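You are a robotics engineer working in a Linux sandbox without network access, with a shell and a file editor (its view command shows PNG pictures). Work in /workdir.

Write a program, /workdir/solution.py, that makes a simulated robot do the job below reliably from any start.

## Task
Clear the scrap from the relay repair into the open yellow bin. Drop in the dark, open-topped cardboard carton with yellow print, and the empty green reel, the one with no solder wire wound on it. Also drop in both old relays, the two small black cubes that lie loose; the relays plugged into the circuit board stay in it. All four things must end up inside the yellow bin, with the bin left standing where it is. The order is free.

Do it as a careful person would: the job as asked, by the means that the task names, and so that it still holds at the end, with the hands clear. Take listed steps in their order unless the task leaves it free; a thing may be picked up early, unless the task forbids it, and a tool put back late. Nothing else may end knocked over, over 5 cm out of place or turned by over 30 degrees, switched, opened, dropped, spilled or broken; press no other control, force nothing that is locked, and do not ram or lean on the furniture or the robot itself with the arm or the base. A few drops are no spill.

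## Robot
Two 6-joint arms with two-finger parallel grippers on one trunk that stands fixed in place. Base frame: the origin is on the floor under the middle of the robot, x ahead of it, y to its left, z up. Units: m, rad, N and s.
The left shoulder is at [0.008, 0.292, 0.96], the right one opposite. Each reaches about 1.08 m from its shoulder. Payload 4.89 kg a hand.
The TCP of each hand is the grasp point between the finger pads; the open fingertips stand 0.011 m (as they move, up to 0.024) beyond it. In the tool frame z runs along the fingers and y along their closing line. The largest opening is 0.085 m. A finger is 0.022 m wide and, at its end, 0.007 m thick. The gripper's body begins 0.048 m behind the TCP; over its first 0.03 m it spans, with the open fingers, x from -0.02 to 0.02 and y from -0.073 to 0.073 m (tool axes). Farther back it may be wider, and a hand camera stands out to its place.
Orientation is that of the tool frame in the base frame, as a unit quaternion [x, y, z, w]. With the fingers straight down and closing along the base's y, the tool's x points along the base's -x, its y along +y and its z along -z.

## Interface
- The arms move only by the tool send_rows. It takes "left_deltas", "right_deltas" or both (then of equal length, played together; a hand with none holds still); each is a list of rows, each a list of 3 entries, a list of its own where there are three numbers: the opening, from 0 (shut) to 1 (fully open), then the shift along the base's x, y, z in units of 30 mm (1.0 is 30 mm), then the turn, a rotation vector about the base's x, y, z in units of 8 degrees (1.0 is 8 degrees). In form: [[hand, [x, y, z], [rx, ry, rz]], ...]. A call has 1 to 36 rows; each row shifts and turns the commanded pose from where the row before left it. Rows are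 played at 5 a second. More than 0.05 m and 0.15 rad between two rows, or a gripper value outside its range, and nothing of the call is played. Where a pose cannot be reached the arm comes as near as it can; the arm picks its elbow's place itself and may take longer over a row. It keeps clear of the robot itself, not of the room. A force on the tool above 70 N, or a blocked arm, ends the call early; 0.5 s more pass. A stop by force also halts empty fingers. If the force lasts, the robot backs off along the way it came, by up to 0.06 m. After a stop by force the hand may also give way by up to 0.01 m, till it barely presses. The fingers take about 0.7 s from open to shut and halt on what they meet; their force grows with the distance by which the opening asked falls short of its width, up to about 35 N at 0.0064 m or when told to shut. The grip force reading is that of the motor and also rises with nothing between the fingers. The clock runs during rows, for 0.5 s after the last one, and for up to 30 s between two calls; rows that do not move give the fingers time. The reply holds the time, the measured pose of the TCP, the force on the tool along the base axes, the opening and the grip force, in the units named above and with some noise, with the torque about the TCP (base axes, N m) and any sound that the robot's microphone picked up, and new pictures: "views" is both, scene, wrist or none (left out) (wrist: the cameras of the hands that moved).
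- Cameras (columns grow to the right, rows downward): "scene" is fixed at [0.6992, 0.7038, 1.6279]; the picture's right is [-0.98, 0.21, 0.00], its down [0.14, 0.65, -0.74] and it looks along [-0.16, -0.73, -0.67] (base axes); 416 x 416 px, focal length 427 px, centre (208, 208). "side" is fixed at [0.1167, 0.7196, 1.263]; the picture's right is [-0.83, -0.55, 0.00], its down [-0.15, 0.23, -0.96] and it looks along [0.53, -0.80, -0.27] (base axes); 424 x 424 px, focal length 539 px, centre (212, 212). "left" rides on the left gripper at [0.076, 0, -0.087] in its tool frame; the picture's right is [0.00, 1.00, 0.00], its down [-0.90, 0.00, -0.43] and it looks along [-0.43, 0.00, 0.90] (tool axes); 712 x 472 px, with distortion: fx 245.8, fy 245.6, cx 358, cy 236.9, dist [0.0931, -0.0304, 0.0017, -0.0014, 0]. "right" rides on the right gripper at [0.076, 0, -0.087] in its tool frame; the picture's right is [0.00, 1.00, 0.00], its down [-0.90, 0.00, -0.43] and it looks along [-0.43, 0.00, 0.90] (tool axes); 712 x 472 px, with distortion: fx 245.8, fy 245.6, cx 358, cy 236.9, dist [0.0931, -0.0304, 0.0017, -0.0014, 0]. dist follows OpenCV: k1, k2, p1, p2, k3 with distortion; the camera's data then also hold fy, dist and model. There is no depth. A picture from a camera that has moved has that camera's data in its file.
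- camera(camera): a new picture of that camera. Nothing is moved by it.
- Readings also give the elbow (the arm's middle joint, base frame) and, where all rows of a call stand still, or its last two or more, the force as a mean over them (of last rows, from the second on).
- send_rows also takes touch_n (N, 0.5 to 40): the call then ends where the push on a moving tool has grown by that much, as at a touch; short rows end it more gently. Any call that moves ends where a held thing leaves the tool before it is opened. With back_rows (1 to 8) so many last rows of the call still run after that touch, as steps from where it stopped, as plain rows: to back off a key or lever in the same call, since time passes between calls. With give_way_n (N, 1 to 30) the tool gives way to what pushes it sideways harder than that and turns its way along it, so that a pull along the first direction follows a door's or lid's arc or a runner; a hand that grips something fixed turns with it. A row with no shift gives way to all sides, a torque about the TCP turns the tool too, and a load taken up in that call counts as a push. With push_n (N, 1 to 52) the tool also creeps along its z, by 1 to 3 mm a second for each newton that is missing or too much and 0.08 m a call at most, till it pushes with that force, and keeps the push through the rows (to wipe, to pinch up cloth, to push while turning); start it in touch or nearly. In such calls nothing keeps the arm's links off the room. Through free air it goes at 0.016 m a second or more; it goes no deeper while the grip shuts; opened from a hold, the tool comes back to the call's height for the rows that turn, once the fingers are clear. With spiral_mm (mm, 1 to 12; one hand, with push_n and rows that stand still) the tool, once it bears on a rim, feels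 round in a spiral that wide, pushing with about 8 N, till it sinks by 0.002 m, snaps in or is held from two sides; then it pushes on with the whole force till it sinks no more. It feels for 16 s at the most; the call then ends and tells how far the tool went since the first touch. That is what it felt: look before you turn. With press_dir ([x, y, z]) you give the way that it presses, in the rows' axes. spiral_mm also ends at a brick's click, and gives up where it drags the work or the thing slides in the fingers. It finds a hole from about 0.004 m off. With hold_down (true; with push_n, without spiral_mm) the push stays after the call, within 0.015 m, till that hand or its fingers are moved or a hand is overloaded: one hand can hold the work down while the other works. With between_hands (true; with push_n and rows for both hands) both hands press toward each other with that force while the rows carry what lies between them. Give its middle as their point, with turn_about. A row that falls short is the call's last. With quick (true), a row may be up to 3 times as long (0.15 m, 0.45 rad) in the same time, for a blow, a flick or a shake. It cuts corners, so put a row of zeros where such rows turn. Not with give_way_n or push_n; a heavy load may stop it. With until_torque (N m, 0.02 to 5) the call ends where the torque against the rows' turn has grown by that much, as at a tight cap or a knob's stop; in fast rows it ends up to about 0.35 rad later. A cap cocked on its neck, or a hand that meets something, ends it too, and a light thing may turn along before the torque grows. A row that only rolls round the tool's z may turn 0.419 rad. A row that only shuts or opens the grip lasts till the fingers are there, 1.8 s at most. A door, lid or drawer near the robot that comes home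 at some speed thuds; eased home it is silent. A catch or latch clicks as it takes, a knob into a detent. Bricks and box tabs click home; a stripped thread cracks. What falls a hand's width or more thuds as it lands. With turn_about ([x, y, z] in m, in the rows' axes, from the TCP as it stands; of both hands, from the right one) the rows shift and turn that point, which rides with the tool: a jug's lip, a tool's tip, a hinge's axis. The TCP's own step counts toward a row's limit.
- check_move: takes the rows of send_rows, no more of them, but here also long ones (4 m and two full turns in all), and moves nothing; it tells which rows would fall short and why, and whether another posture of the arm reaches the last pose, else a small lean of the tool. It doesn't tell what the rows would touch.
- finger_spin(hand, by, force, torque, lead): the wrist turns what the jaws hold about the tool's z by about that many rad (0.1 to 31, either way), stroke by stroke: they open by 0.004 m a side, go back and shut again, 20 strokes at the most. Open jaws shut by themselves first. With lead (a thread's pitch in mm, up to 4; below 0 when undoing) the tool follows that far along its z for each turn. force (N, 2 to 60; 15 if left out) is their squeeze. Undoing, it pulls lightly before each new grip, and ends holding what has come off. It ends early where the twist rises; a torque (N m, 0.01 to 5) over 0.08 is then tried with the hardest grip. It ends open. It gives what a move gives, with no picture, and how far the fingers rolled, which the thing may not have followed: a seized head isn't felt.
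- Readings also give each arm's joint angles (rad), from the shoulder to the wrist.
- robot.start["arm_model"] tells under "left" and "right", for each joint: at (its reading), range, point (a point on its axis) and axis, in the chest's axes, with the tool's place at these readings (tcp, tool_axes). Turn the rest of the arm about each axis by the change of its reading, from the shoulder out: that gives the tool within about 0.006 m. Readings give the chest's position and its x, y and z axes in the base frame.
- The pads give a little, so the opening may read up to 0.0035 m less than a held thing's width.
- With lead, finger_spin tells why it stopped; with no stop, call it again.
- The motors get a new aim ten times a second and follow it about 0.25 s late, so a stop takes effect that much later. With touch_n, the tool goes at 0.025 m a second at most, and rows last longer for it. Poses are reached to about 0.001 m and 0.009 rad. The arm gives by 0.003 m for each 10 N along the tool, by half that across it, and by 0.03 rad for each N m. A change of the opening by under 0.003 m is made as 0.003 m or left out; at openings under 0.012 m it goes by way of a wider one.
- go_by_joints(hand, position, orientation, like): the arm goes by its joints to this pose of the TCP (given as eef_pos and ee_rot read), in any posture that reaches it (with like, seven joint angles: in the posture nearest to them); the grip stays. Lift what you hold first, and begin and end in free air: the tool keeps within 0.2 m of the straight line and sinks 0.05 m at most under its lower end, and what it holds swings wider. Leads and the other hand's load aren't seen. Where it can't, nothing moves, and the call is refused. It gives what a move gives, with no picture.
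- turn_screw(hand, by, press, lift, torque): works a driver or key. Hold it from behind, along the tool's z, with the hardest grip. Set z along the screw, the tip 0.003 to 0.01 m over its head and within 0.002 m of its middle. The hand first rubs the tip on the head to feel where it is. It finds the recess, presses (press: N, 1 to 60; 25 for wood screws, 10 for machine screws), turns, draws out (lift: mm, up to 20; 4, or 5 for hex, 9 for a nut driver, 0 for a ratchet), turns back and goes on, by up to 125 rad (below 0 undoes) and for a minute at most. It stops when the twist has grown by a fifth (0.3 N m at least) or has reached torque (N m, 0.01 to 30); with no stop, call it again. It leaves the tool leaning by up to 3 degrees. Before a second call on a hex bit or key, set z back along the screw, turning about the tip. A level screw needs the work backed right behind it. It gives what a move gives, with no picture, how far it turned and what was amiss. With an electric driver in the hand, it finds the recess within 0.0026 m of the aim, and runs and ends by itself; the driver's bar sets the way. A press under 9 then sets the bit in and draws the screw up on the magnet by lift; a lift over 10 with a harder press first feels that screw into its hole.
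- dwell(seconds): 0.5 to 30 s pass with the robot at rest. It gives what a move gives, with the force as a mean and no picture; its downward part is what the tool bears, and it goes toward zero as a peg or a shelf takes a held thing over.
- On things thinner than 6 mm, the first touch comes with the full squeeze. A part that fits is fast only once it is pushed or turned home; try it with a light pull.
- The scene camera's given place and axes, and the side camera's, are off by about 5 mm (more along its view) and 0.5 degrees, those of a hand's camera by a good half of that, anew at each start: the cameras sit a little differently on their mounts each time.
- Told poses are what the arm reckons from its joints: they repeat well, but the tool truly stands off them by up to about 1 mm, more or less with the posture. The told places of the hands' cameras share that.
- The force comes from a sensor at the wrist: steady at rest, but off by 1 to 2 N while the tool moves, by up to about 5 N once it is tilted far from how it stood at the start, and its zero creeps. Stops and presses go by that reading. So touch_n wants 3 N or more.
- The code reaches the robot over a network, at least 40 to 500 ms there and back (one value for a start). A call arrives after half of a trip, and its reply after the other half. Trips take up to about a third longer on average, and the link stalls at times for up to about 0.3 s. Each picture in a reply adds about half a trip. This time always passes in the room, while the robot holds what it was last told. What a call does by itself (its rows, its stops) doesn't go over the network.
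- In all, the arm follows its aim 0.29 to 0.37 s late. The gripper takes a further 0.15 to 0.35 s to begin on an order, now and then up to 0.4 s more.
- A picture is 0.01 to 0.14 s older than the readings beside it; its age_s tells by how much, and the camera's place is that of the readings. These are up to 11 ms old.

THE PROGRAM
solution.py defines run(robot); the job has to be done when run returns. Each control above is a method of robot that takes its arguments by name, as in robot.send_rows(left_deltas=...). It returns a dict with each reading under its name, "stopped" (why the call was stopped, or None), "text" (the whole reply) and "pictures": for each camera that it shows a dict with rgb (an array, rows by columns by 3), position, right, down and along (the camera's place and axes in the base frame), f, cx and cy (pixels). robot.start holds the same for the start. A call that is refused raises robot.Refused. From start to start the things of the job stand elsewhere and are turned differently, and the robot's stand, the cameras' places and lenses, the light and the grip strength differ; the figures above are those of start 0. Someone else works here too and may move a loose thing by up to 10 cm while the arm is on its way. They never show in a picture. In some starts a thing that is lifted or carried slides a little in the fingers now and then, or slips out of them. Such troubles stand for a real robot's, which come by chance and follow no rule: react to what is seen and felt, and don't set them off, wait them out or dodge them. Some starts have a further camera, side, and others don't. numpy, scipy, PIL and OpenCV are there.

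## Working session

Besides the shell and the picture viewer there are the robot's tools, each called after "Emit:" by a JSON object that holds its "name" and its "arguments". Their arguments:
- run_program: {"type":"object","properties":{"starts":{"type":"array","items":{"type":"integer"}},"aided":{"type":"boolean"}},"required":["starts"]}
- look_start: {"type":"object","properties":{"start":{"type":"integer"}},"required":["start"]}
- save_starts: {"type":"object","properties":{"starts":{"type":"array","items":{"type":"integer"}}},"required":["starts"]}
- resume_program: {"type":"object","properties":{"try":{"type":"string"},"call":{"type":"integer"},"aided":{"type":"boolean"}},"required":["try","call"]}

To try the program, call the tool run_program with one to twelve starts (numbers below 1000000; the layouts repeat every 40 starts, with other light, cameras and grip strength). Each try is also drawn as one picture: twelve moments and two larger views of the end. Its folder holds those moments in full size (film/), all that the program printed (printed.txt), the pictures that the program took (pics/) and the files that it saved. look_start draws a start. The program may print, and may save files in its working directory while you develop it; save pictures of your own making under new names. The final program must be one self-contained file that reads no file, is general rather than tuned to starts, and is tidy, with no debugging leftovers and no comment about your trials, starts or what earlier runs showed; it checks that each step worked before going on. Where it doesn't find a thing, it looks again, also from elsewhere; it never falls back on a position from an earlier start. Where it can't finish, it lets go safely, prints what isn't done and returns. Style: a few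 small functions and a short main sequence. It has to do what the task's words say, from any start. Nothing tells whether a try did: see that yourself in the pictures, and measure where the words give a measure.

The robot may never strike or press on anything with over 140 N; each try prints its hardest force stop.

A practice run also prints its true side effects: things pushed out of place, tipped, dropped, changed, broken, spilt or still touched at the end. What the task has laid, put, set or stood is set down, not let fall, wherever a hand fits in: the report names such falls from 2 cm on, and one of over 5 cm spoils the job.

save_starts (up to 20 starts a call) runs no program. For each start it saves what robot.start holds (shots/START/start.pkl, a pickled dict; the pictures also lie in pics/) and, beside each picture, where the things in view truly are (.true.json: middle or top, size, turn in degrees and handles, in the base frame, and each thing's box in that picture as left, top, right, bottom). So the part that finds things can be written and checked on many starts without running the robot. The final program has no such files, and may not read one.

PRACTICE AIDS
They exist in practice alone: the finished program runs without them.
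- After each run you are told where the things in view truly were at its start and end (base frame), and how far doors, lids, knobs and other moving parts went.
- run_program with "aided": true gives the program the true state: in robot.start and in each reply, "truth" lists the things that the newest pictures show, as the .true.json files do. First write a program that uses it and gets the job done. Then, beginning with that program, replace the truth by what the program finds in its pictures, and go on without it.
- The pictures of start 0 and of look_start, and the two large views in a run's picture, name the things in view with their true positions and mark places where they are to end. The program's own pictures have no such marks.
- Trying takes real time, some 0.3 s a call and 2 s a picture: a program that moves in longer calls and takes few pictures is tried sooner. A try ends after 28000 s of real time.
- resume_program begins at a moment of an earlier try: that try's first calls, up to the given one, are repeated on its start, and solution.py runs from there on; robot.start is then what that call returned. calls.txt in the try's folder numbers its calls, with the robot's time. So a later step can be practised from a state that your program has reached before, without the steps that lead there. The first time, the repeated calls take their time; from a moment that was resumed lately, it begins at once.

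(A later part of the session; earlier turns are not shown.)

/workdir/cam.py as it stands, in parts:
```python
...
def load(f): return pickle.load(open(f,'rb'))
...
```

View /workdir/v/a.png

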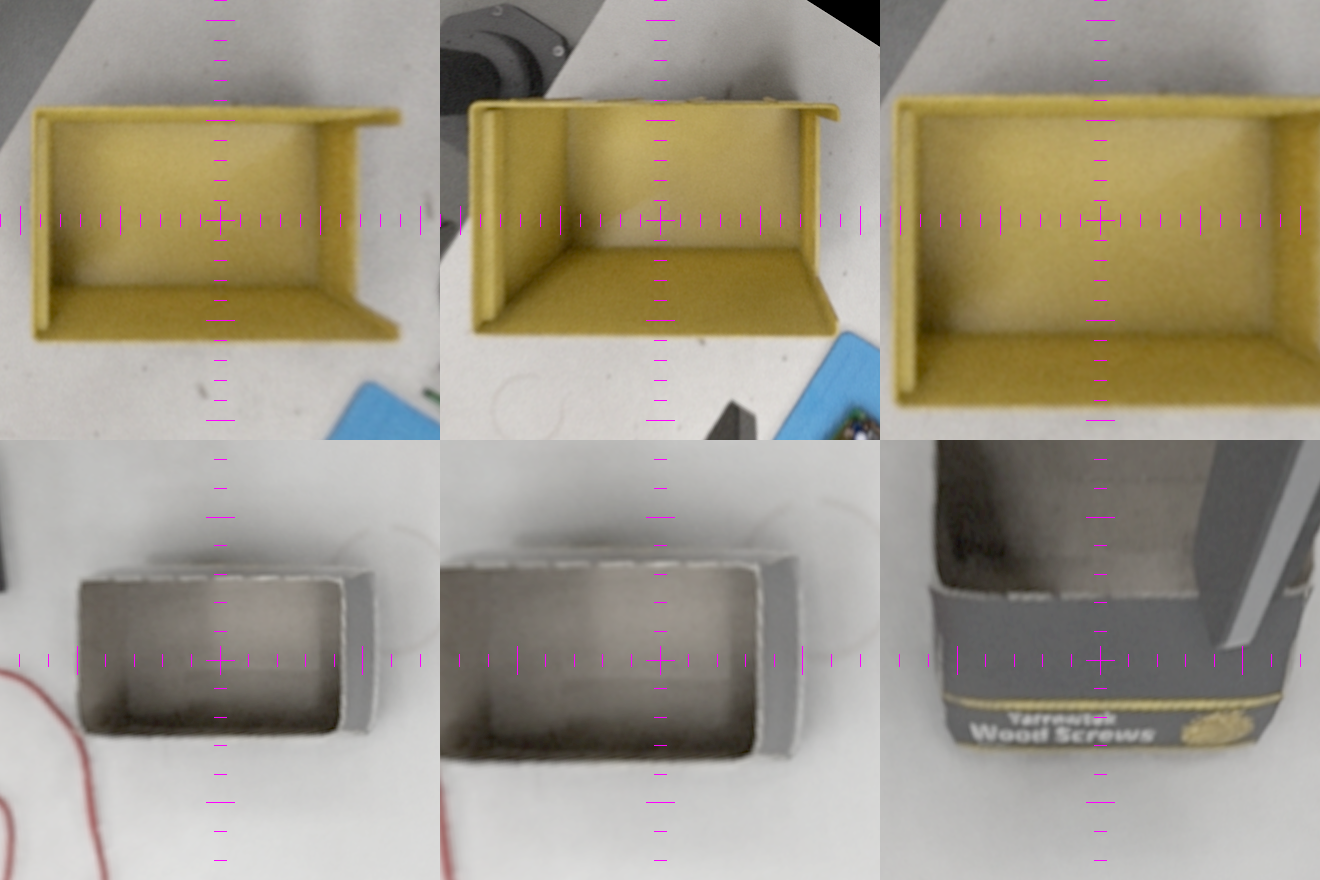

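View /workdir/v/b.png

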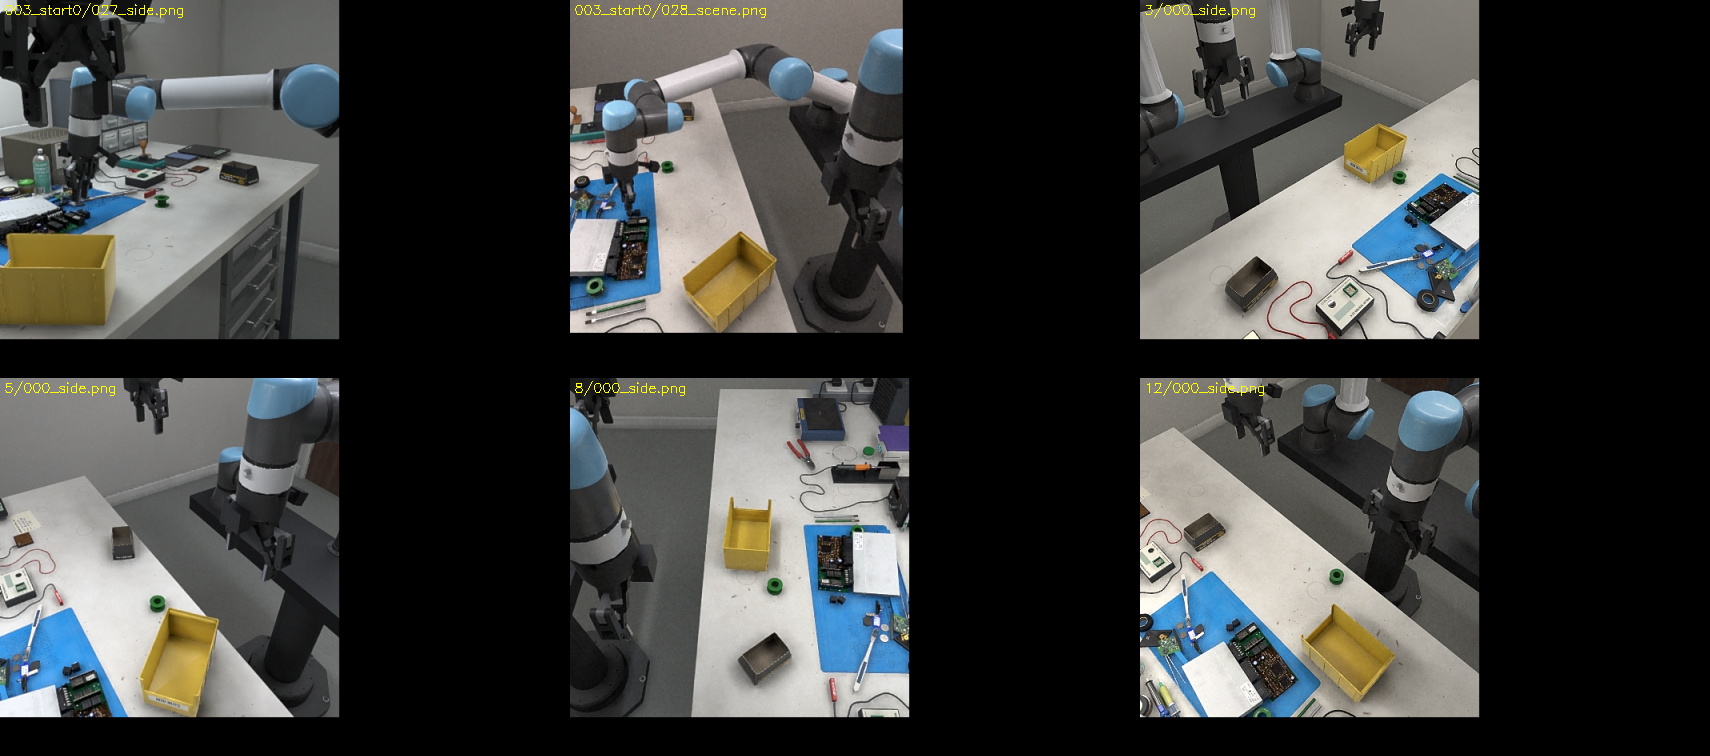

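```bash
cd /workdir; cat > p_motion.py <<'E'
import itertools
from dataclasses import dataclass

import cv2
import numpy as np
from scipy.spatial.transform import Rotation

BENCH = 0.85
TRAVEL = BENCH + 0.185
FULL_OPENING = 0.085
DOWN = Rotation.from_quat([0, 1, 0, 0])


class Setback(Exception):
    """A step did not work out."""


def wrap(angle):
    return (angle + np.pi) % (2 * np.pi) - np.pi


def direction(angle):
    return np.stack([np.cos(angle), np.sin(angle)], -1)


def spin(angle):
    return Rotation.from_rotvec(np.multiply.outer(angle, [0, 0, 1.0]))


def tip_over(lean):
    return Rotation.from_rotvec(lean @ np.array([[0, -1.0, 0], [1.0, 0, 0]]))


def attitude(pose):
    return tip_over(pose[..., 4:]) * spin(pose[..., 3]) * DOWN


def raised(pose, by):
    return pose + np.array([0, 0, by, 0, 0, 0])


def carried(poses, points):
    """Tool-frame points in the base frame, for one pose or for many."""
    return points @ np.swapaxes(attitude(poses).as_matrix(), -1, -2) + poses[..., None, :3]


def fingertip(opening):
    return np.sqrt(0.0575**2 - (opening / 2 - 0.0057) ** 2) - 0.033


def slab(corner, a, b, step=0.005):
    u, v = (np.linspace(0, 1, int(np.linalg.norm(e) / step) + 2) for e in (a, b))
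    return (np.add(corner, np.multiply.outer(u, a)[:, None]) + np.multiply.outer(v, b)).reshape(-1, 3)


def hand_points(opening):
    y, z = opening / 2, fingertip(opening)
    outline = [(0.011, y, z), (0.011, y + 0.007, z), (0.011, y + 0.008, z - 0.02), (0.014, y + 0.017, z - 0.034),
               (0.016, y + 0.032, z - 0.047), (0.016, 0.064 + y / 6, -0.06 - y / 2)]
    finger = np.vstack([slab((-x, y0, z0), (2 * x, 0, 0), (0, y1 - y0, z1 - z0))
                        for (_, y0, z0), (x, y1, z1) in zip(outline, outline[1:])])
    palm = slab((-0.02, -0.035, -0.048), (0.04, 0, 0), (0, 0.07, 0), 0.007)
    wrist = slab((-0.04, -0.04, -0.085), (0.08, 0, 0), (0, 0.08, 0), 0.008)
    camera = slab((0.053, -0.025, -0.098), (0.046, 0, 0.022), (0, 0.05, 0), 0.008)
    return np.vstack([finger, finger * [1, -1, 1], palm, wrist, camera])


class Arm:
    def __init__(self, robot, side):
        self.robot, self.side, self.reading, self.opening = robot, side, robot.start, FULL_OPENING
        model = robot.start["arm_model"][side]
        joints, normal = np.array(model["point"]), np.array(model["axis"][1])
        flat = joints - np.outer(joints @ normal, normal)
        self.base = joints[0] + robot.start["chest position"]
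        self.offset = (joints[6] - joints[0]) @ normal
        self.length = np.linalg.norm(flat[3] - flat[1]) + np.linalg.norm(flat[4] - flat[3])
        self.wrist = np.linalg.norm((joints[6] - joints[5]) @ np.array(model["axis"][5]))
        self.tool = np.linalg.norm(np.cross(model["tcp"] - joints[5], model["axis"][5]))

    def heading(self, point):
        rel = point[..., :2] - self.base[:2]
        return np.arctan2(rel[..., 1], rel[..., 0]) - np.arcsin(self.offset / np.linalg.norm(rel, axis=-1))

    def reaches(self, poses):
        along = attitude(poses).apply([0, 0, 1])
        centre = poses[..., :3] - self.tool * along
        heading = self.heading(centre)
        normal = spin(heading).apply([0, 1, 0])
        link = np.cross(along, normal)
        link /= np.linalg.norm(link, axis=-1, keepdims=True)
        stretch = np.linalg.norm(centre - self.wrist * link - self.offset * normal - self.base, axis=-1)
        return (stretch < self.length - 0.015) & (np.abs(poses[..., 3] - heading) < 2.75)

    def pose_at(self, point, yaw, lean=(0, 0)):
        """The pose at this point, leaning outward as much more as the arm's length demands."""
        outward = np.outer(np.linspace(0, 0.7, 15), direction(self.heading(np.asarray(point))))
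        poses = np.c_[np.tile([*point, yaw], (len(outward), 1)), outward + lean]
        good = self.reaches(poses)
        return poses[good.argmax()] if good.any() else None

    @property
    def pose(self):
        position = np.array(self.reading[f"{self.side}_eef_pos"])
        turn = Rotation.from_quat(self.reading[f"{self.side}_ee_rot"])
        along = turn.apply([0, 0, 1])
        lean = along[:2] / np.sinc(np.arccos(min(1.0, -along[2])) / np.pi)
        yaw = (tip_over(lean).inv() * turn * DOWN.inv()).as_rotvec()[2]
        heading = self.heading(position)
        return np.r_[position, heading + wrap(yaw - heading), lean]

    @property
    def width(self):
        return self.reading[f"{self.side}_width"]

    def send(self, rows, **options):
        self.reading = self.robot.send_rows(**{f"{self.side}_deltas": rows}, views="none", **options)
        return self.reading["stopped"]

    def move(self, goal, step=0.035, **options):
        start = self.pose
        count = int(max(np.linalg.norm(goal[:3] - start[:3]) / step,
                        (abs(goal[3] - start[3]) + np.linalg.norm(goal[4:] - start[4:])) / 0.13)) + 1
        path = np.linspace(start, goal, count + 1)
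        turns = (attitude(path[1:]) * attitude(path[:-1]).inv()).as_rotvec() / np.radians(8)
        rows = [[self.opening / FULL_OPENING, shift.tolist(), turn.tolist()]
                for shift, turn in zip(np.diff(path[:, :3], axis=0) / 0.03, turns)]
        for first in range(0, count, 36):
            stopped = self.send(rows[first:first + 36], **options)
            if stopped:
                return stopped
        return None

    def go(self, goal, step=0.035):
        stopped = self.move(goal, step)
        if stopped or np.linalg.norm(self.pose[:3] - goal[:3]) > 0.01:
            raise Setback(f"the {self.side} arm did not arrive: {stopped}")

    def travel(self, goal):
        """Up to the travelling height, across, and down."""
        for pose in (self.pose, goal):
            if pose[2] < TRAVEL - 0.005:
                self.go(self.pose_at([*pose[:2], TRAVEL], pose[3], pose[4:]))
        self.go(goal)

    def grip(self, opening):
        self.opening = float(np.clip(opening, 0, FULL_OPENING))
        self.send([[self.opening / FULL_OPENING, [0, 0, 0], [0, 0, 0]]] * 3)

    def park(self):
        self.travel(np.array([0.42, 1.1 * self.base[1], BENCH + 0.33, 0, 0, 0]))
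E
cat > p_dev1.py <<'E'
import pickle
class Rec:
    def __init__(s,robot): s.r=robot; s.n=0; s.truth=robot.start.get('truth',[])
    def snap(s,arm,tag,cam=None):
        cam=cam or arm.side
        o=s.r.camera(camera=cam); p=dict(o['pictures'][cam]); 
        known={}
        if o.get('truth') is not None:
            names={t['name'] for t in o['truth']}
            s.truth=[t for t in s.truth if t['name'] not in names]+list(o['truth'])
        p['truth']=[t for t in s.truth if t['name'] in('old relay','empty reel','box of wood screws','scrap parts bin')]; p['cam']=cam
        p['pose']=arm.pose; p['width']=arm.width; p['tag']=tag
        pickle.dump(p,open(f'snap_{s.n:03d}_{cam}_{tag}.pkl','wb')); s.n+=1
    def get(s,n): return [t for t in s.truth if t['name']==n]
def rep(a,tag):
    r=a.reading; print(tag,a.side,np.round(a.pose,4),'w',a.width,'g',r[a.side+'_grasp_force'],'F',r[a.side+'_ft_force'],'T',r[a.side+'_wrist_torque'],r['stopped'],r['time_s'],[l for l in r['text'].split('\n') if not l.startswith(('left','right','chest','time'))])
def run(robot):
    rec=Rec(robot); L,R=Arm(robot,'left'),Arm(robot,'right')
    print(L.length,L.offset,L.wrist,L.tool,R.length,R.offset,R.wrist,R.tool)
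    L.park(); R.park()
    for a,s in((R,-1),(L,1)):
        for x,y,z,yaw,lean in [(0.55,0.40,1.18,0,0),(0.62,0.2,1.15,-0.9,0),(0.72,0.05,1.10,0,0.35),(0.70,0.10,1.12,0.7,0),(0.68,0.2,1.15,0,-0.35)]:
            a.go(a.pose_at([x,s*y,z],s*yaw,(lean,0))); rec.snap(a,'survey')
        a.park()
    def inspect(a,name,i,tag,h):
        for dy in(0.6,-0.6):
            c=np.array(rec.get(name)[i]['centre'])
            a.travel(a.pose_at([c[0],c[1],BENCH+h],a.heading(c)*0.5+dy)); rec.snap(a,tag)
    inspect(R,'box of wood screws',0,'carton',0.19)
    c=np.array(rec.get('box of wood screws')[0]['centre']); yaw=np.radians(rec.get('box of wood screws')[0]['yaw'])
    R.grip(0.035)
    for k in range(2):
        c=np.array(rec.get('box of wood screws')[0]['centre']); yaw=np.radians(rec.get('box of wood screws')[0]['yaw'])
        yaw=wrap(2*(yaw-np.pi/2))/2+np.pi/2
        g=np.r_[c[:2]-0.049*direction(yaw),BENCH+0.03+0.024,yaw-np.pi/2,0,0]
        R.travel(raised(g,0.06)) if k==0 else R.go(raised(g,0.06))
        rec.snap(R,'cartonhover')
    print(R.move(g,touch_n=5)); rep(R,'down'); R.grip(0); rep(R,'shut'); rec.snap(R,'cartonshut')
    print(R.move(raised(g,0.12))); rep(R,'up'); rec.snap(R,'cartonheld'); rec.snap(R,'cartonheld','scene'); print(rec.get('box of wood screws'))
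    print(R.move(raised(g,0.02))); print(R.move(raised(g,-0.005),touch_n=3)); rep(R,'set'); R.grip(0.03); rep(R,'open')
    R.go(raised(g,0.12)); R.grip(0.085); rec.snap(R,'cartonafter'); print(rec.get('box of wood screws'))
    inspect(R,'empty reel',0,'reel',0.15)
    R.park()
    L.travel(L.pose_at([*(np.array(rec.get('scrap parts bin')[0]['centre'][:2])+[0.03,0]),BENCH+0.25],0)); rec.snap(L,'bin')
    inspect(L,'old relay',0,'relay',0.12)
    L.grip(0.032)
    for k in range(2):
        c=np.array(min(rec.get('old relay'),key=lambda t:t['centre'][0])['centre']); yaw=np.radians(-5)
        for lean in np.arange(0,0.6,0.05):
            g=np.r_[c[:2]-0.002*direction(yaw),BENCH+0.003+0.003+0.011*np.sin(lean),yaw,lean*direction(yaw)]
            g[:3]-=attitude(g).apply([0,0,0.024])
            if L.reaches(raised(g,0.06)): break
        L.go(raised(g,0.06)); rec.snap(L,'relayhover')
    print(L.move(g,touch_n=5)); rep(L,'down'); rec.snap(L,'relaydown'); L.grip(0); rep(L,'shut'); 
    L.go(raised(g,0.05)); rep(L,'up'); rec.snap(L,'relayheld')
    b=rec.get('scrap parts bin')[0]; by=np.radians(b['yaw'])-np.pi/2
    g=np.r_[np.array(b['centre'][:2])+0.04*direction(by),BENCH+0.04,wrap(2*(by-np.pi/2))/2,0,0]
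    L.travel(raised(g,0.15)); rec.snap(L,'binheld'); L.go(raised(g,0.05)); print(L.move(raised(g,-0.012),touch_n=4)); rep(L,'in'); L.grip(0.03); rep(L,'open')
    L.go(raised(g,0.15)); L.grip(0.085)
    L.travel(L.pose_at([*(np.array(b['centre'][:2])+[0.03,0]),BENCH+0.22],0)); rec.snap(L,'bin')
    L.park()
E
cat p_motion.py p_dev1.py > solution.py; python3 -c "
import pickle,solution as s,numpy as np
class R: start=pickle.load(open('shots/0/start.pkl','rb'))
for side in('left','right'):
    a=s.Arm(R,side); print(a.length,a.offset,a.wrist,a.tool,a.pose,a.heading(a.pose), a.pose_at([0.916,-0.05,0.88],0),a.pose_at([0.916,-0.05,1.035],0))
print(len(s.hand_points(0.03)))
"
```

```text
0.8169998135932259 -0.13395997999999995 0.10000474 0.24200792486850387 [4.60400000e-01 1.13900000e-01 1.19610000e+00 2.22044605e-16
 0.00000000e+00 0.00000000e+00] -0.3836812552595281 [ 0.916      -0.05        0.88        0.          0.32700403 -0.12477325] [ 0.916      -0.05        1.035       0.          0.46714862 -0.1782475 ]
0.8170618026869685 0.13397745 0.10003739999999998 0.2420319286118495 [ 0.429      -0.2015      1.2666      0.          0.00399999  0.        ] 0.21688261799447295 [ 0.916      -0.05        0.88        0.          0.14481007  0.03911578] [ 0.916      -0.05        1.035       0.          0.33789016  0.09127015]
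726
```

Emit:
{"name": "run_program", "arguments": {"starts": [0,8,3], "aided": true}}

```text
start 0: the program ran to its end; ended at 144 s after 86 calls; force stops 0; side effects: none; picture: runs/004_start0/film.png
truly, at the start (base frame, m): box of wood screws middle [0.701, -0.47, 0.876], turned 173.0 degrees; scrap parts bin middle [0.625, 0.296, 0.9], turned 122.0 degrees; empty reel middle [0.742, -0.186, 0.862], turned -34.0 degrees; old relay middle [0.844, -0.004, 0.861], turned 15.0 degrees; old relay middle [0.866, -0.002, 0.861], turned -135.0 degrees
truly, at the end (base frame, m): box of wood screws middle [0.681, -0.467, 0.876], turned 173.0 degrees; scrap parts bin middle [0.625, 0.296, 0.9], turned 122.0 degrees; empty reel middle [0.742, -0.186, 0.862], turned -34.0 degrees; old relay middle [0.661, 0.315, 0.862], turned -146.0 degrees; old relay middle [0.866, -0.002, 0.861], turned -135.0 degrees
truly, parts that move: test key slides from 0 (shut) to 2 (open) mm: -0 at the start, -0 to -0 on the way, -0 at the end; cover flap turns from 0 (shut) to 110 (open) degrees: -0 at the start, -0 to -0 on the way, -0 at the end; key ring turns from -70 (shut) to 70 (open) degrees: -0 at the start, -0 to -0 on the way, -0 at the end; meter dial turns from 0 (shut) to 120 (open) degrees: 0 at the start, 0 to 0 on the way, 0 at the end; top drawer slides from 0 (shut) to 455 (open) mm: 0 at the start, 0 to 0 on the way, 0 at the end; black tweezers leg turns from 0 (shut) to 2 (open) degrees: -0 at the start, -0 to -0 on the way, -0 at the end
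13397745 0.10003739999999998 0.2420319286118495
None
down right [ 0.7498 -0.4762  0.9037  1.4548  0.0018  0.007 ] w 0.0353 g 0.1 F [0.1, 0.7, 0.3] T [-0.1, 0.03, 0.0] None 62.2 []
shut right [ 0.7499 -0.4761  0.9045  1.4548  0.0075  0.0066] w 0.0028 g 29.9 F [-0.4, 0.2, 2.0] T [-0.05, -0.14, 0.04] None 64.3 []
None
up right [ 0.7499 -0.4761  1.0229  1.4463  0.      0.    ] w 0.0028 g 29.4 F [-0.2, -0.2, -3.9] T [0.0, -0.18, 0.0] None 66.6 []
[{'name': 'box of wood screws', 'centre': [0.699, -0.47, 1.008], 'size': [0.112, 0.072, 0.052], 'yaw': 173.0, 'tilt': 15, 'foot_top_z': [0.968, 1.048]}]
None
stopped in row 1 (right hand): the held thing left the tool; the commanded pose is now the measured one
set right [ 7.4980e-01 -4.7660e-01  9.2210e-01  1.4463e+00 -8.5000e-03  5.0000e-04] w 0.0 g 26.6 F [1.3, -0.3, 1.0] T [0.01, -0.05, -0.01] stopped in row 1 (right hand): the held thing left the tool; the commanded pose is now the measured one 70.0 ['stopped in row 1 (right hand): the held thing left the tool; the commanded pose is now the measured one']
open right [ 7.4980e-01 -4.7650e-01  9.2220e-01  1.4448e+00 -8.5000e-03  5.0000e-04] w 0.0301 g 0.1 F [0.8, 0.1, 0.7] T [-0.02, 0.01, -0.01] None 72.1 []
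[{'name': 'box of wood screws', 'centre': [0.681, -0.467, 0.876], 'size': [0.112, 0.072, 0.052], 'yaw': 173.0, 'tilt': 0, 'foot_top_z': [0.85, 0.902]}]
None
down left [ 0.8404 -0.0035  0.8813 -0.088   0.0539 -0.0024] w 0.0319 g 0.1 F [0.1, -0.1, 0.3] T [0.03, 0.03, 0.01] None 117.0 []
shut left [ 0.8404 -0.0035  0.8812 -0.086   0.0559 -0.0024] w 0.017 g 35.2 F [0.4, -0.4, 0.2] T [0.07, 0.05, 0.02] None 119.5 []
up left [ 0.8406 -0.0034  0.9301 -0.094   0.0476 -0.0102] w 0.017 g 35.2 F [-0.1, -0.1, -0.8] T [0.02, 0.0, 0.0] None 120.8 []
stopped in row 2 (left hand): the force on the tool changed by as much as was asked; the commanded pose now lies on the row's line, as far along as the tool got
in left [ 0.6599  0.3171  0.8824 -1.0105  0.0035 -0.0019] w 0.017 g 34.5 F [-0.2, -0.1, 0.9] T [0.02, -0.03, -0.01] stopped in row 2 (left hand): the force on the tool changed by as much as was asked; the commanded pose now lies on the row's line, as far along as the tool got 131.6 ["stopped in row 2 (left hand): the force on the tool changed by as much as was asked; the commanded pose now lies on the row's line, as far along as the tool got"]
open left [ 0.659   0.3172  0.8825 -1.0105  0.0035 -0.0019] w 0.0304 g 0.0 F [0.0, -0.3, -0.4] T [0.06, 0.03, -0.01] None 133.7 []

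start 8: the program ran to its end; ended at 144 s after 86 calls; force stops 0; side effects: none; picture: runs/004_start8/film.png
truly, at the start (base frame, m): box of wood screws middle [0.712, -0.212, 0.876], turned 36.0 degrees; scrap parts bin middle [0.673, 0.135, 0.9], turned 176.0 degrees; empty reel middle [0.744, -0.014, 0.862], turned -136.0 degrees; old relay middle [0.894, -0.054, 0.861], turned 15.0 degrees; old relay middle [0.916, -0.052, 0.861], turned -135.0 degrees
truly, at the end (base frame, m): box of wood screws middle [0.738, -0.196, 0.876], turned 36.0 degrees; scrap parts bin middle [0.673, 0.135, 0.9], turned 176.0 degrees; empty reel middle [0.744, -0.014, 0.862], turned -136.0 degrees; old relay middle [0.677, 0.175, 0.862], turned -93.0 degrees; old relay middle [0.916, -0.052, 0.861], turned -9.0 degrees
truly, parts that move: cover flap turns from 0 (shut) to 110 (open) degrees: -0 at the start, -0 to -0 on the way, -0 at the end; test key slides from 0 (shut) to 2 (open) mm: -0 at the start, -0 to -0 on the way, -0 at the end; key ring turns from -70 (shut) to 70 (open) degrees: -0 at the start, -0 to -0 on the way, -0 at the end; black tweezers leg turns from 0 (shut) to 2 (open) degrees: -0 at the start, -0 to -0 on the way, -0 at the end
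9 -0.947   0.0018  0.0036] w 0.0 g 21.0 F [-0.9, -0.4, -0.4] T [0.04, -0.12, -0.02] stopped in row 4 (right hand): the held thing left the tool; the commanded pose is now the measured one 63.9 ['stopped in row 4 (right hand): the held thing left the tool; the commanded pose is now the measured one']
[{'name': 'box of wood screws', 'centre': [0.72, -0.208, 0.876], 'size': [0.112, 0.072, 0.052], 'yaw': 36.0, 'tilt': 0, 'foot_top_z': [0.85, 0.902]}]
None
stopped in row 1 (right hand): the force on the tool changed by as much as was asked; the commanded pose now lies on the row's line, as far along as the tool got
set right [ 0.6722 -0.2412  0.8994 -0.9398 -0.0036 -0.0027] w 0.0 g 20.9 F [-0.7, -0.3, 0.5] T [0.03, -0.07, 0.0] stopped in row 1 (right hand): the force on the tool changed by as much as was asked; the commanded pose now lies on the row's line, as far along as the tool got 68.6 ["stopped in row 1 (right hand): the force on the tool changed by as much as was asked; the commanded pose now lies on the row's line, as far along as the tool got"]
open right [ 0.6721 -0.2413  0.8996 -0.9398 -0.0036 -0.0027] w 0.0296 g 0.1 F [-1.3, -0.8, 0.9] T [0.03, -0.1, -0.01] None 70.7 []
[{'name': 'box of wood screws', 'centre': [0.738, -0.196, 0.876], 'size': [0.112, 0.072, 0.052], 'yaw': 36.0, 'tilt': 0, 'foot_top_z': [0.85, 0.902]}]
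None
down left [ 0.8846 -0.0532  0.8822 -0.087   0.3021 -0.0272] w 0.032 g 0.1 F [-0.5, -0.5, 1.1] T [0.05, -0.01, 0.02] None 118.0 []
shut left [ 0.8846 -0.0533  0.8822 -0.087   0.3021 -0.0272] w 0.0172 g 25.8 F [-0.5, -0.1, 1.3] T [0.01, 0.01, 0.0] None 120.3 []
up left [ 0.8846 -0.0532  0.9327 -0.087   0.3021 -0.0272] w 0.0172 g 24.8 F [-0.8, 0.6, 0.3] T [-0.1, -0.09, -0.04] None 121.7 []
stopped in row 2 (left hand): the force on the tool changed by as much as was asked; the commanded pose now lies on the row's line, as far along as the tool got
in left [ 0.6757  0.1749  0.8867 -0.066  -0.0018  0.0061] w 0.0172 g 25.9 F [-0.2, -0.2, 2.1] T [0.01, -0.05, 0.02] stopped in row 2 (left hand): the force on the tool changed by as much as was asked; the commanded pose now lies on the row's line, as far along as the tool got 131.7 ["stopped in row 2 (left hand): the force on the tool changed by as much as was asked; the commanded pose now lies on the row's line, as far along as the tool got"]
open left [ 6.757e-01  1.750e-01  8.867e-01 -6.600e-02  2.000e-04  6.000e-03] w 0.0304 g 0.0 F [-0.3, -0.2, 1.1] T [0.03, -0.05, 0.02] None 133.6 []

start 3: the program ran to its end; ended at 160 s after 86 calls; force stops 0; side effects: none; picture: runs/004_start3/film.png
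truly, at the start (base frame, m): box of wood screws middle [0.769, -0.402, 0.876], turned -82.0 degrees; scrap parts bin middle [0.657, 0.18, 0.9], turned 2.0 degrees; empty reel middle [0.769, 0.177, 0.862], turned -173.0 degrees; old relay middle [0.894, 0.046, 0.861], turned 15.0 degrees; old relay middle [0.916, 0.048, 0.861], turned -135.0 degrees
truly, at the end (base frame, m): box of wood screws middle [0.768, -0.403, 0.876], turned -82.0 degrees; scrap parts bin middle [0.657, 0.18, 0.9], turned 2.0 degrees; empty reel middle [0.769, 0.177, 0.862], turned -173.0 degrees; old relay middle [0.659, 0.14, 0.862], turned -87.0 degrees; old relay middle [0.916, 0.048, 0.861], turned -135.0 degrees
truly, parts that move: test key slides from 0 (shut) to 2 (open) mm: -0 at the start, -0 to -0 on the way, -0 at the end; cover flap turns from 0 (shut) to 110 (open) degrees: -0 at the start, -0 to -0 on the way, -0 at the end; meter dial turns from 0 (shut) to 120 (open) degrees: 0 at the start, 0 to 0 on the way, 0 at the end; black tweezers leg turns from 0 (shut) to 2 (open) degrees: -0 at the start, -0 to -0 on the way, -0 at the end; key ring turns from -70 (shut) to 70 (open) degrees: -0 at the start, -0 to -0 on the way, -0 at the end
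, -0.4, 0.7] T [0.08, -0.02, 0.01] None 66.7 []
shut right [ 0.7766 -0.4499  0.9046  0.1442  0.0063 -0.0036] w 0.0023 g 26.4 F [0.7, 0.3, 2.7] T [-0.04, 0.01, -0.04] None 69.2 []
None
up right [ 7.750e-01 -4.510e-01  1.023e+00  1.381e-01 -4.000e-03 -3.000e-04] w 0.0023 g 25.5 F [0.2, 0.2, -2.5] T [-0.16, 0.02, -0.01] None 71.9 []
[{'name': 'box of wood screws', 'centre': [0.767, -0.399, 1.005], 'size': [0.112, 0.072, 0.052], 'yaw': -82.0, 'tilt': 11, 'foot_top_z': [0.968, 1.041]}]
None
stopped in row 1 (right hand): the force on the tool changed by as much as was asked; the commanded pose now lies on the row's line, as far along as the tool got
set right [ 0.7765 -0.45    0.9268  0.1361  0.0058  0.0024] w 0.002 g 25.2 F [0.3, -0.6, 1.5] T [0.14, 0.04, 0.07] stopped in row 1 (right hand): the force on the tool changed by as much as was asked; the commanded pose now lies on the row's line, as far along as the tool got 76.2 ["stopped in row 1 (right hand): the force on the tool changed by as much as was asked; the commanded pose now lies on the row's line, as far along as the tool got"]
open right [ 0.7765 -0.45    0.9268  0.1361  0.0058  0.0024] w 0.03 g 0.1 F [0.4, -0.3, 0.9] T [0.04, 0.05, -0.01] None 78.5 []
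[{'name': 'box of wood screws', 'centre': [0.768, -0.403, 0.876], 'size': [0.112, 0.072, 0.052], 'yaw': -82.0, 'tilt': 0, 'foot_top_z': [0.85, 0.902]}]
None
down left [ 0.8885  0.0465  0.8811 -0.0843  0.1479 -0.0102] w 0.0316 g 0.1 F [0.7, -0.3, 0.7] T [0.06, 0.11, 0.0] None 132.9 []
shut left [ 0.8884  0.0466  0.8813 -0.0923  0.1478 -0.0108] w 0.0172 g 30.9 F [0.9, -0.5, 1.0] T [0.07, 0.14, -0.01] None 135.7 []
up left [ 0.8887  0.0465  0.9306 -0.0843  0.1456 -0.0162] w 0.0172 g 30.7 F [0.7, 0.3, 0.3] T [-0.02, 0.1, -0.03] None 137.1 []
stopped in row 2 (left hand): the force on the tool changed by as much as was asked; the commanded pose now lies on the row's line, as far along as the tool got
in left [0.658  0.1401 0.8858 0.04   0.002  0.002 ] w 0.0172 g 30.9 F [0.9, -0.8, 2.1] T [0.09, 0.08, 0.0] stopped in row 2 (left hand): the force on the tool changed by as much as was asked; the commanded pose now lies on the row's line, as far along as the tool got 148.0 ["stopped in row 2 (left hand): the force on the tool changed by as much as was asked; the commanded pose now lies on the row's line, as far along as the tool got"]
open left [ 0.6579  0.1401  0.8858  0.04   -0.      0.002 ] w 0.0304 g 0.1 F [0.9, -0.7, 0.6] T [0.09, 0.1, 0.0] None 150.0 []
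```

```bash
cd /workdir; cat > sn.py <<'E'
import sys, cv2, numpy as np, pickle
out,cols,sc=sys.argv[1],int(sys.argv[2]),float(sys.argv[3])
ims=[]
for f in sys.argv[4:]:
    im=pickle.load(open(f,'rb'))['rgb'][...,::-1]; c=np.zeros((472,712,3),np.uint8)
    c[:im.shape[0],:im.shape[1]]=im[:472,:712]
    c=cv2.resize(c,None,fx=sc,fy=sc,interpolation=cv2.INTER_AREA if sc<1 else cv2.INTER_CUBIC)
    cv2.putText(c,'/'.join(f.split('/')[-2:]).replace('snap_','').replace('.pkl',''),(4,14),0,0.45,(0,0,255),1); ims.append(c)
while len(ims)%cols: ims.append(np.zeros_like(ims[0]))
cv2.imwrite(out,np.vstack([np.hstack(ims[i:i+cols]) for i in range(0,len(ims),cols)]))
E
head -8 runs/004_start8/printed.txt | cut -c1-260; python3 sn.py v/a.png 3 0.7 runs/004_start{0,8,3}/snap_*carton{shut,held}.pkl
```

```text
0.8170701802045477 -0.13397939999999997 0.10002087000000003 0.24200444991558007 0.8169775504647798 0.13399533999999996 0.10000113000000005 0.2420105478533382
None
down right [ 6.727e-01 -2.405e-01  9.040e-01 -9.380e-01 -1.800e-03  9.000e-04] w 0.0347 g 0.0 F [-0.7, -0.5, 0.5] T [0.06, -0.08, 0.01] None 59.7 []
shut right [ 0.6726 -0.2407  0.9045 -0.938  -0.0036 -0.0027] w 0.0027 g 21.5 F [-0.7, -0.7, 2.3] T [0.0, 0.0, 0.03] None 61.9 []
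stopped in row 4 (right hand): the held thing left the tool; the commanded pose is now the measured one
up right [ 0.6724 -0.2411  1.0229 -0.947   0.0018  0.0036] w 0.0 g 21.0 F [-0.9, -0.4, -0.4] T [0.04, -0.12, -0.02] stopped in row 4 (right hand): the held thing left the tool; the commanded pose is now the measured one 63.9 ['stopped in row 4 (right hand): th
[{'name': 'box of wood screws', 'centre': [0.72, -0.208, 0.876], 'size': [0.112, 0.072, 0.052], 'yaw': 36.0, 'tilt': 0, 'foot_top_z': [0.85, 0.902]}]
None
```

View /workdir/v/a.png

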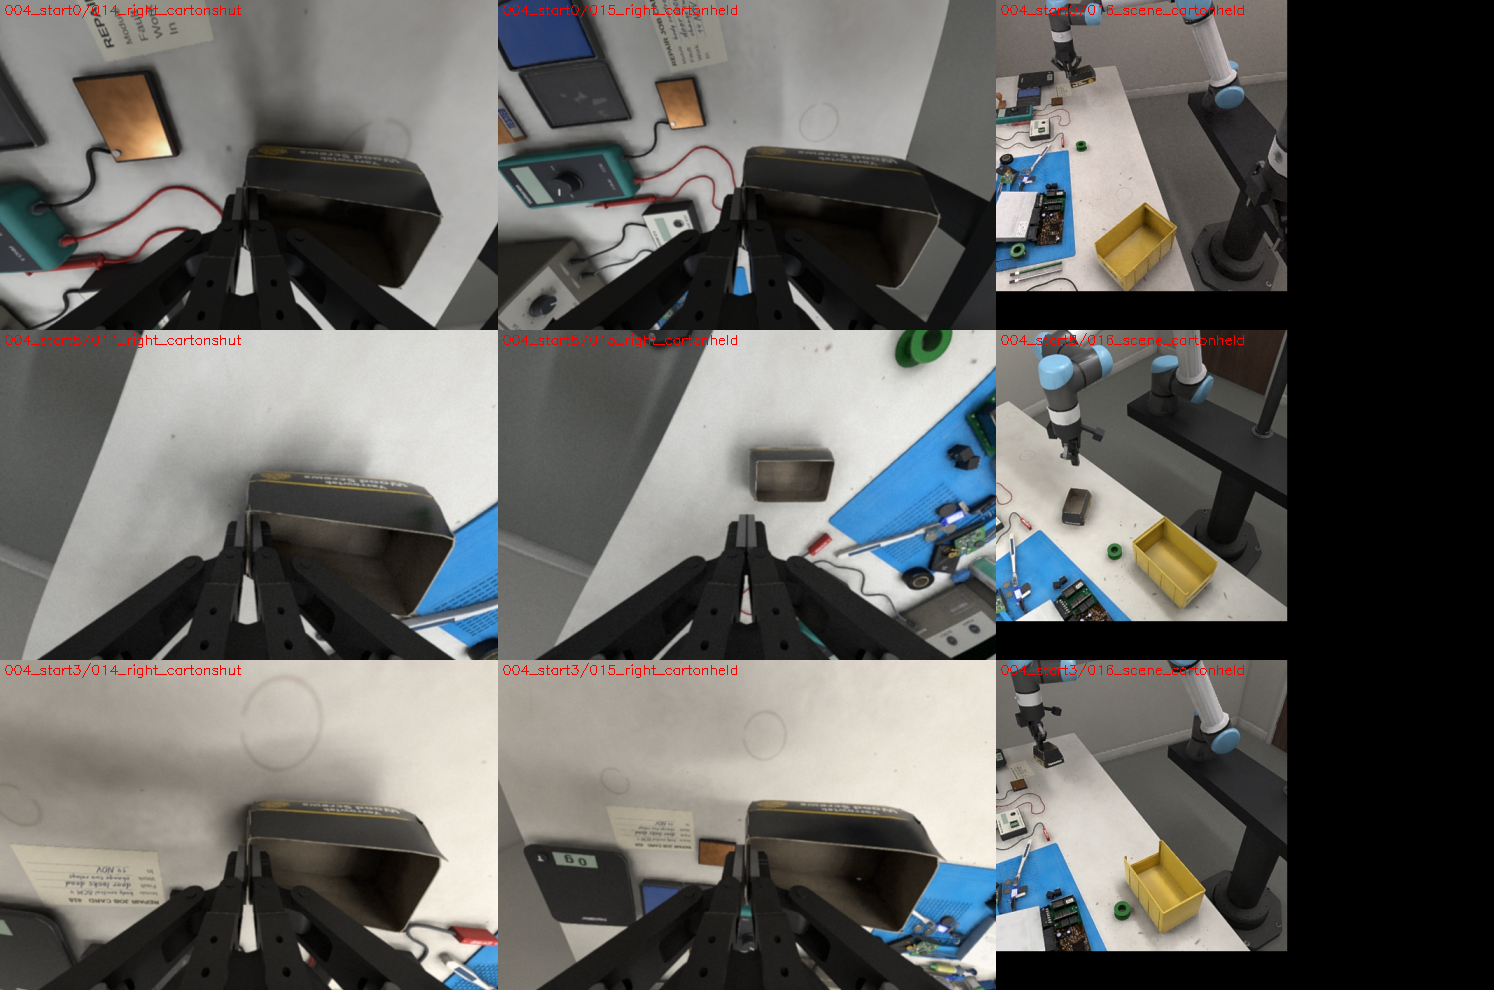

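```bash
cd /workdir; sed -n '1,/^def run/p' p_dev1.py | head -n -1 > p_rec.py; cat > p_dev2.py <<'E'
def run(robot):
    L,R=Arm(robot,'left'),Arm(robot,'right')
    L.park()
    last=[[t for t in robot.start['truth'] if t['name']=='box of wood screws'][0]]
    def T():
        o=robot.camera(camera='right')
        for t in o['truth']:
            if t['name']=='box of wood screws': last[0]=t
        return last[0]
    def rel():
        t=T(); p=R.pose; return (np.round(1000*attitude(p).inv().apply(np.array(t['centre'])-p[:3])).astype(int).tolist(),t['tilt'])
    for kind,depth in [('E',0.035),('O',0.025),('L',0.025),('E',0.022),('O',0.045),('E',0.035),('O',0.025)]:
        op=0.085 if kind=='O' else 0.035
        R.grip(op)
        for k in range(2):
            t=last[0] if k==0 else T()
            c=np.array(t['centre']); yaw=wrap(2*np.radians(t['yaw']))/2
            if t['tilt']>20: print('tipped',t); return
            if kind=='E':
                y=wrap(2*(yaw-np.pi/2))/2; xy=c[:2]+0.05*direction(y+np.pi/2)
            elif kind=='L': y=yaw; xy=c[:2]+0.03*direction(y+np.pi/2)
            else: y=yaw; xy=c[:2]
            g=np.r_[xy,BENCH+0.052-depth+fingertip(0.066 if kind=='O' else 0),y,0,0]
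            R.travel(raised(g,0.065)) if k==0 else R.go(raised(g,0.065))
        s=R.move(g,0.01); R.grip(0); out=[kind,depth,R.width,R.reading['right_grasp_force']]
        d=np.array([0,0.1,0,0.6,0,0])
        for i,(p,st) in enumerate([(raised(g,0.1),0.015),(raised(g,0.1)+d,0.025),(raised(g,0.1),0.025),(raised(g,0.01),0.015)]):
            s=R.move(p,st)
            if s: out.append(f'LOST{i}' if 'left the tool' in s else s[:50]); break
            if i in(0,3): out.append(rel())
        else: s=R.move(raised(g,-0.003),touch_n=5); out.append(round(1000*(R.pose[2]-g[2])))
        R.grip(0.085 if kind=='O' else 0.025); R.go(raised(R.pose,0.08)); T()
        print(*out)
E
cat p_motion.py p_dev2.py > solution.py
```

```text
(no output)
```

Emit:
{"name": "run_program", "arguments": {"starts": [0,8,2,15], "aided": true}}

```text
start 0: the program ran to its end; ended at 189 s after 113 calls; force stops 0; side effects: none; picture: runs/005_start0/film.png
truly, at the start (base frame, m): box of wood screws middle [0.701, -0.47, 0.876], turned 173.0 degrees; scrap parts bin middle [0.625, 0.296, 0.9], turned 122.0 degrees; empty reel middle [0.742, -0.186, 0.862], turned -34.0 degrees; old relay middle [0.844, -0.004, 0.861], turned 15.0 degrees; old relay middle [0.866, -0.002, 0.861], turned -135.0 degrees
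truly, at the end (base frame, m): box of wood screws middle [0.706, -0.468, 0.876], turned 174.0 degrees; scrap parts bin middle [0.625, 0.296, 0.9], turned 122.0 degrees; empty reel middle [0.742, -0.186, 0.862], turned -34.0 degrees; old relay middle [0.844, -0.004, 0.861], turned 15.0 degrees; old relay middle [0.866, -0.002, 0.861], turned -135.0 degrees; red meter lead middle [0.833, -0.415, 0.853]; copper contact plate middle [0.83, -0.54, 0.856], turned -90.0 degrees; black meter lead middle [0.888, -0.498, 0.855]; test key middle [0.884, -0.352, 0.878], slid to -0.0 (shut 0.0, open 0.002); job card middle [0.8, -0.645, 0.85], turned -86.0 degrees; relay tester middle [0.9, -0.325, 0.868], turned -90.0 degrees; red test clip middle [0.812, -0.228, 0.858], turned -90.0 degrees; red meter probe middle [0.98, -0.395, 0.856], turned -90.0 degrees; meter dial middle [1.006, -0.457, 0.891], turned to 0.0 degrees (shut 0.0, open 120.0); ink pad middle [0.96, -0.6, 0.858], turned 0.0 degrees; twin-core board lead middle [0.926, -0.259, 0.855]
truly, parts that move: test key slides from 0 (shut) to 2 (open) mm: -0 at the start, -0 to -0 on the way, -0 at the end; meter dial turns from 0 (shut) to 120 (open) degrees: 0 at the start, 0 to 0 on the way, 0 at the end; top drawer slides from 0 (shut) to 455 (open) mm: 0 at the start, 0 to 0 on the way, 0 at the end
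E 0.035 0.004 31.5 ([0, -53, 5], 11) ([0, -53, 5], 10) 0
O 0.025 0.0667 34.7 ([0, -1, 18], 0) ([-1, -2, 18], 0) 0
L 0.025 0.0028 30.6 LOST0
E 0.022 0.0025 28.8 ([0, -52, 18], 11) ([-1, -52, 24], 12) 8
O 0.045 0.0719 34.5 ([0, -1, 0], 0) ([0, -1, -1], 0) 0
E 0.035 0.004 31.2 ([0, -52, 7], 12) ([-9, -52, 9], 12) 6
O 0.025 0.0667 35.0 LOST0

start 8: the program ran to its end; ended at 192 s after 115 calls; force stops 0; side effects: none; picture: runs/005_start8/film.png
truly, at the start (base frame, m): box of wood screws middle [0.712, -0.212, 0.876], turned 36.0 degrees; scrap parts bin middle [0.673, 0.135, 0.9], turned 176.0 degrees; empty reel middle [0.744, -0.014, 0.862], turned -136.0 degrees; old relay middle [0.894, -0.054, 0.861], turned 15.0 degrees; old relay middle [0.916, -0.052, 0.861], turned -135.0 degrees
truly, at the end (base frame, m): box of wood screws middle [0.705, -0.221, 0.876], turned 36.0 degrees; scrap parts bin middle [0.673, 0.135, 0.9], turned 176.0 degrees; empty reel middle [0.744, -0.014, 0.862], turned -136.0 degrees; old relay middle [0.894, -0.054, 0.861], turned 15.0 degrees; old relay middle [0.916, -0.052, 0.861], turned -135.0 degrees; red test clip middle [0.862, -0.278, 0.858], turned -90.0 degrees; old toothbrush middle [0.95, -0.206, 0.861], turned -118.0 degrees; test key middle [0.934, -0.402, 0.878], slid to -0.0 (shut 0.0, open 0.002); twin-core board lead middle [0.976, -0.309, 0.855]; relay tester middle [0.95, -0.375, 0.868], turned -90.0 degrees; round battery lid middle [0.973, -0.11, 0.855], turned -102.0 degrees; red meter lead middle [0.883, -0.465, 0.853]; flat coin cell middle [1.004, -0.154, 0.855], turned -20.0 degrees; key tag middle [0.997, -0.106, 0.855], turned -106.0 degrees; new relay middle [0.886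, 0.047, 0.863], turned -96.0 degrees; old coin cell middle [1.012, -0.126, 0.855], turned -60.0 degrees
truly, parts that move: cover flap turns from 0 (shut) to 110 (open) degrees: -0 at the start, -0 to -0 on the way, -0 at the end; key ring turns from -70 (shut) to 70 (open) degrees: -0 at the start, -0 to -0 on the way, -0 at the end; test key slides from 0 (shut) to 2 (open) mm: -0 at the start, -0 to -0 on the way, -0 at the end
E 0.035 0.0039 22.9 ([-1, -53, 6], 11) ([0, -52, 5], 10) 0
O 0.025 0.0671 26.2 ([0, 0, 18], 1) ([-1, 0, 18], 1) 0
L 0.025 0.0027 22.0 LOST0
E 0.022 0.0023 21.1 ([0, -52, 18], 11) ([-1, -52, 18], 11) 0
O 0.045 0.0722 25.8 ([1, 0, -1], 1) ([0, 0, -1], 0) 0
E 0.035 0.0039 23.5 ([0, -53, 5], 11) LOST2
O 0.025 0.0671 26.0 ([1, -1, 18], 0) ([0, 0, 21], 0) 3

start 2: the program ran to its end; ended at 219 s after 126 calls; force stops 0; side effects: none; picture: runs/005_start2/film.png
truly, at the start (base frame, m): box of wood screws middle [0.557, -0.334, 0.876], turned -4.0 degrees; scrap parts bin middle [0.579, 0.319, 0.9], turned -178.0 degrees; empty reel middle [0.571, -0.141, 0.862], turned 0.0 degrees; old relay middle [0.794, -0.004, 0.861], turned 15.0 degrees; old relay middle [0.816, -0.002, 0.861], turned -135.0 degrees; red test clip middle [0.762, -0.228, 0.858], turned -90.0 degrees
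truly, at the end (base frame, m): box of wood screws middle [0.559, -0.338, 0.876], turned -5.0 degrees; scrap parts bin middle [0.579, 0.319, 0.9], turned -178.0 degrees; empty reel middle [0.571, -0.141, 0.862], turned 0.0 degrees; old relay middle [0.794, -0.004, 0.861], turned 15.0 degrees; old relay middle [0.816, -0.002, 0.861], turned -135.0 degrees; red test clip middle [0.762, -0.228, 0.858], turned -90.0 degrees; red meter lead middle [0.783, -0.415, 0.853]; relay tester middle [0.85, -0.325, 0.868], turned -90.0 degrees; copper contact plate middle [0.78, -0.54, 0.856], turned -90.0 degrees; black meter lead middle [0.838, -0.498, 0.855]; twin-core board lead middle [0.876, -0.259, 0.855]; old toothbrush middle [0.85, -0.156, 0.861], turned -118.0 degrees; job card middle [0.75, -0.645, 0.85], turned -86.0 degrees; flat coin cell middle [0.904, -0.104, 0.855], turned -20.0 degrees; round battery lid middle [0.873, -0.06, 0.855], turned -102.0 degrees; multimeter middle [0.96, -0.457, 0.866], turned -90.0 degrees
truly, parts that move: test key slides from 0 (shut) to 2 (open) mm: -0 at the start, -0 to -0 on the way, -0 at the end
E 0.035 0.0043 22.4 ([0, -52, 3], 14) ([0, -52, 3], 14) 0
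O 0.025 0.0672 25.1 ([-1, 0, 19], 1) ([-1, 0, 18], 0) 0
L 0.025 0.0028 20.7 ([0, -32, 25], 1) ([0, -32, 26], 1) 0
E 0.022 0.0028 20.4 ([1, -51, 14], 15) ([1, -52, 15], 15) -1
O 0.045 0.072 24.6 ([0, 0, -2], 0) ([0, 0, -2], 0) -1
E 0.035 0.0043 22.0 ([0, -52, 3], 13) ([0, -52, 3], 13) 0
O 0.025 0.0672 24.5 ([0, 0, 19], 1) ([0, 0, 19], 0) 0

start 15: the program ran to its end; ended at 191 s after 126 calls; force stops 0; side effects: none; picture: runs/005_start15/film.png
truly, at the start (base frame, m): box of wood screws middle [0.611, -0.317, 0.876], turned 65.0 degrees; scrap parts bin middle [0.691, 0.225, 0.9], turned 168.0 degrees; empty reel middle [0.682, 0.062, 0.862], turned 19.0 degrees; old relay middle [0.844, -0.003, 0.861], turned 15.0 degrees; old relay middle [0.866, -0.001, 0.861], turned -135.0 degrees
truly, at the end (base frame, m): box of wood screws middle [0.614, -0.32, 0.876], turned 66.0 degrees; scrap parts bin middle [0.691, 0.225, 0.9], turned 168.0 degrees; empty reel middle [0.682, 0.062, 0.862], turned 19.0 degrees; old relay middle [0.844, -0.003, 0.861], turned 15.0 degrees; old relay middle [0.866, -0.001, 0.861], turned -135.0 degrees; red test clip middle [0.812, -0.228, 0.858], turned -90.0 degrees; red meter lead middle [0.833, -0.415, 0.853]; test key middle [0.884, -0.352, 0.878], slid to -0.0 (shut 0.0, open 0.002); relay tester middle [0.9, -0.325, 0.868], turned -90.0 degrees; copper contact plate middle [0.83, -0.54, 0.856], turned -90.0 degrees; twin-core board lead middle [0.926, -0.258, 0.855]; black meter lead middle [0.888, -0.497, 0.855]; old toothbrush middle [0.9, -0.156, 0.861], turned -118.0 degrees; red meter probe middle [0.981, -0.395, 0.856], turned -90.0 degrees; job card middle [0.8, -0.645, 0.85],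 turned -86.0 degrees; twin-core tester lead middle [1.008, -0.317, 0.858]
truly, parts that move: test key slides from 0 (shut) to 2 (open) mm: -0 at the start, -0 to -0 on the way, -0 at the end; meter dial turns from 0 (shut) to 120 (open) degrees: 0 at the start, 0 to 0 on the way, 0 at the end
E 0.035 0.0041 34.1 ([-1, -53, 5], 11) ([-1, -53, 4], 10) -1
O 0.025 0.0673 36.8 ([0, 0, 19], 0) ([0, 0, 19], 1) 0
L 0.025 0.0029 32.0 ([0, -32, 25], 1) ([0, -32, 24], 0) 0
E 0.022 0.0023 31.8 ([-1, -52, 18], 11) ([-1, -52, 17], 11) 0
O 0.045 0.0719 36.4 ([0, -1, -1], 0) ([0, 0, -1], 0) 0
E 0.035 0.0041 33.6 ([0, -53, 6], 11) ([0, -52, 6], 11) 0
O 0.025 0.0673 36.2 ([1, 0, 19], 1) ([1, 0, 19], 0) 0
```

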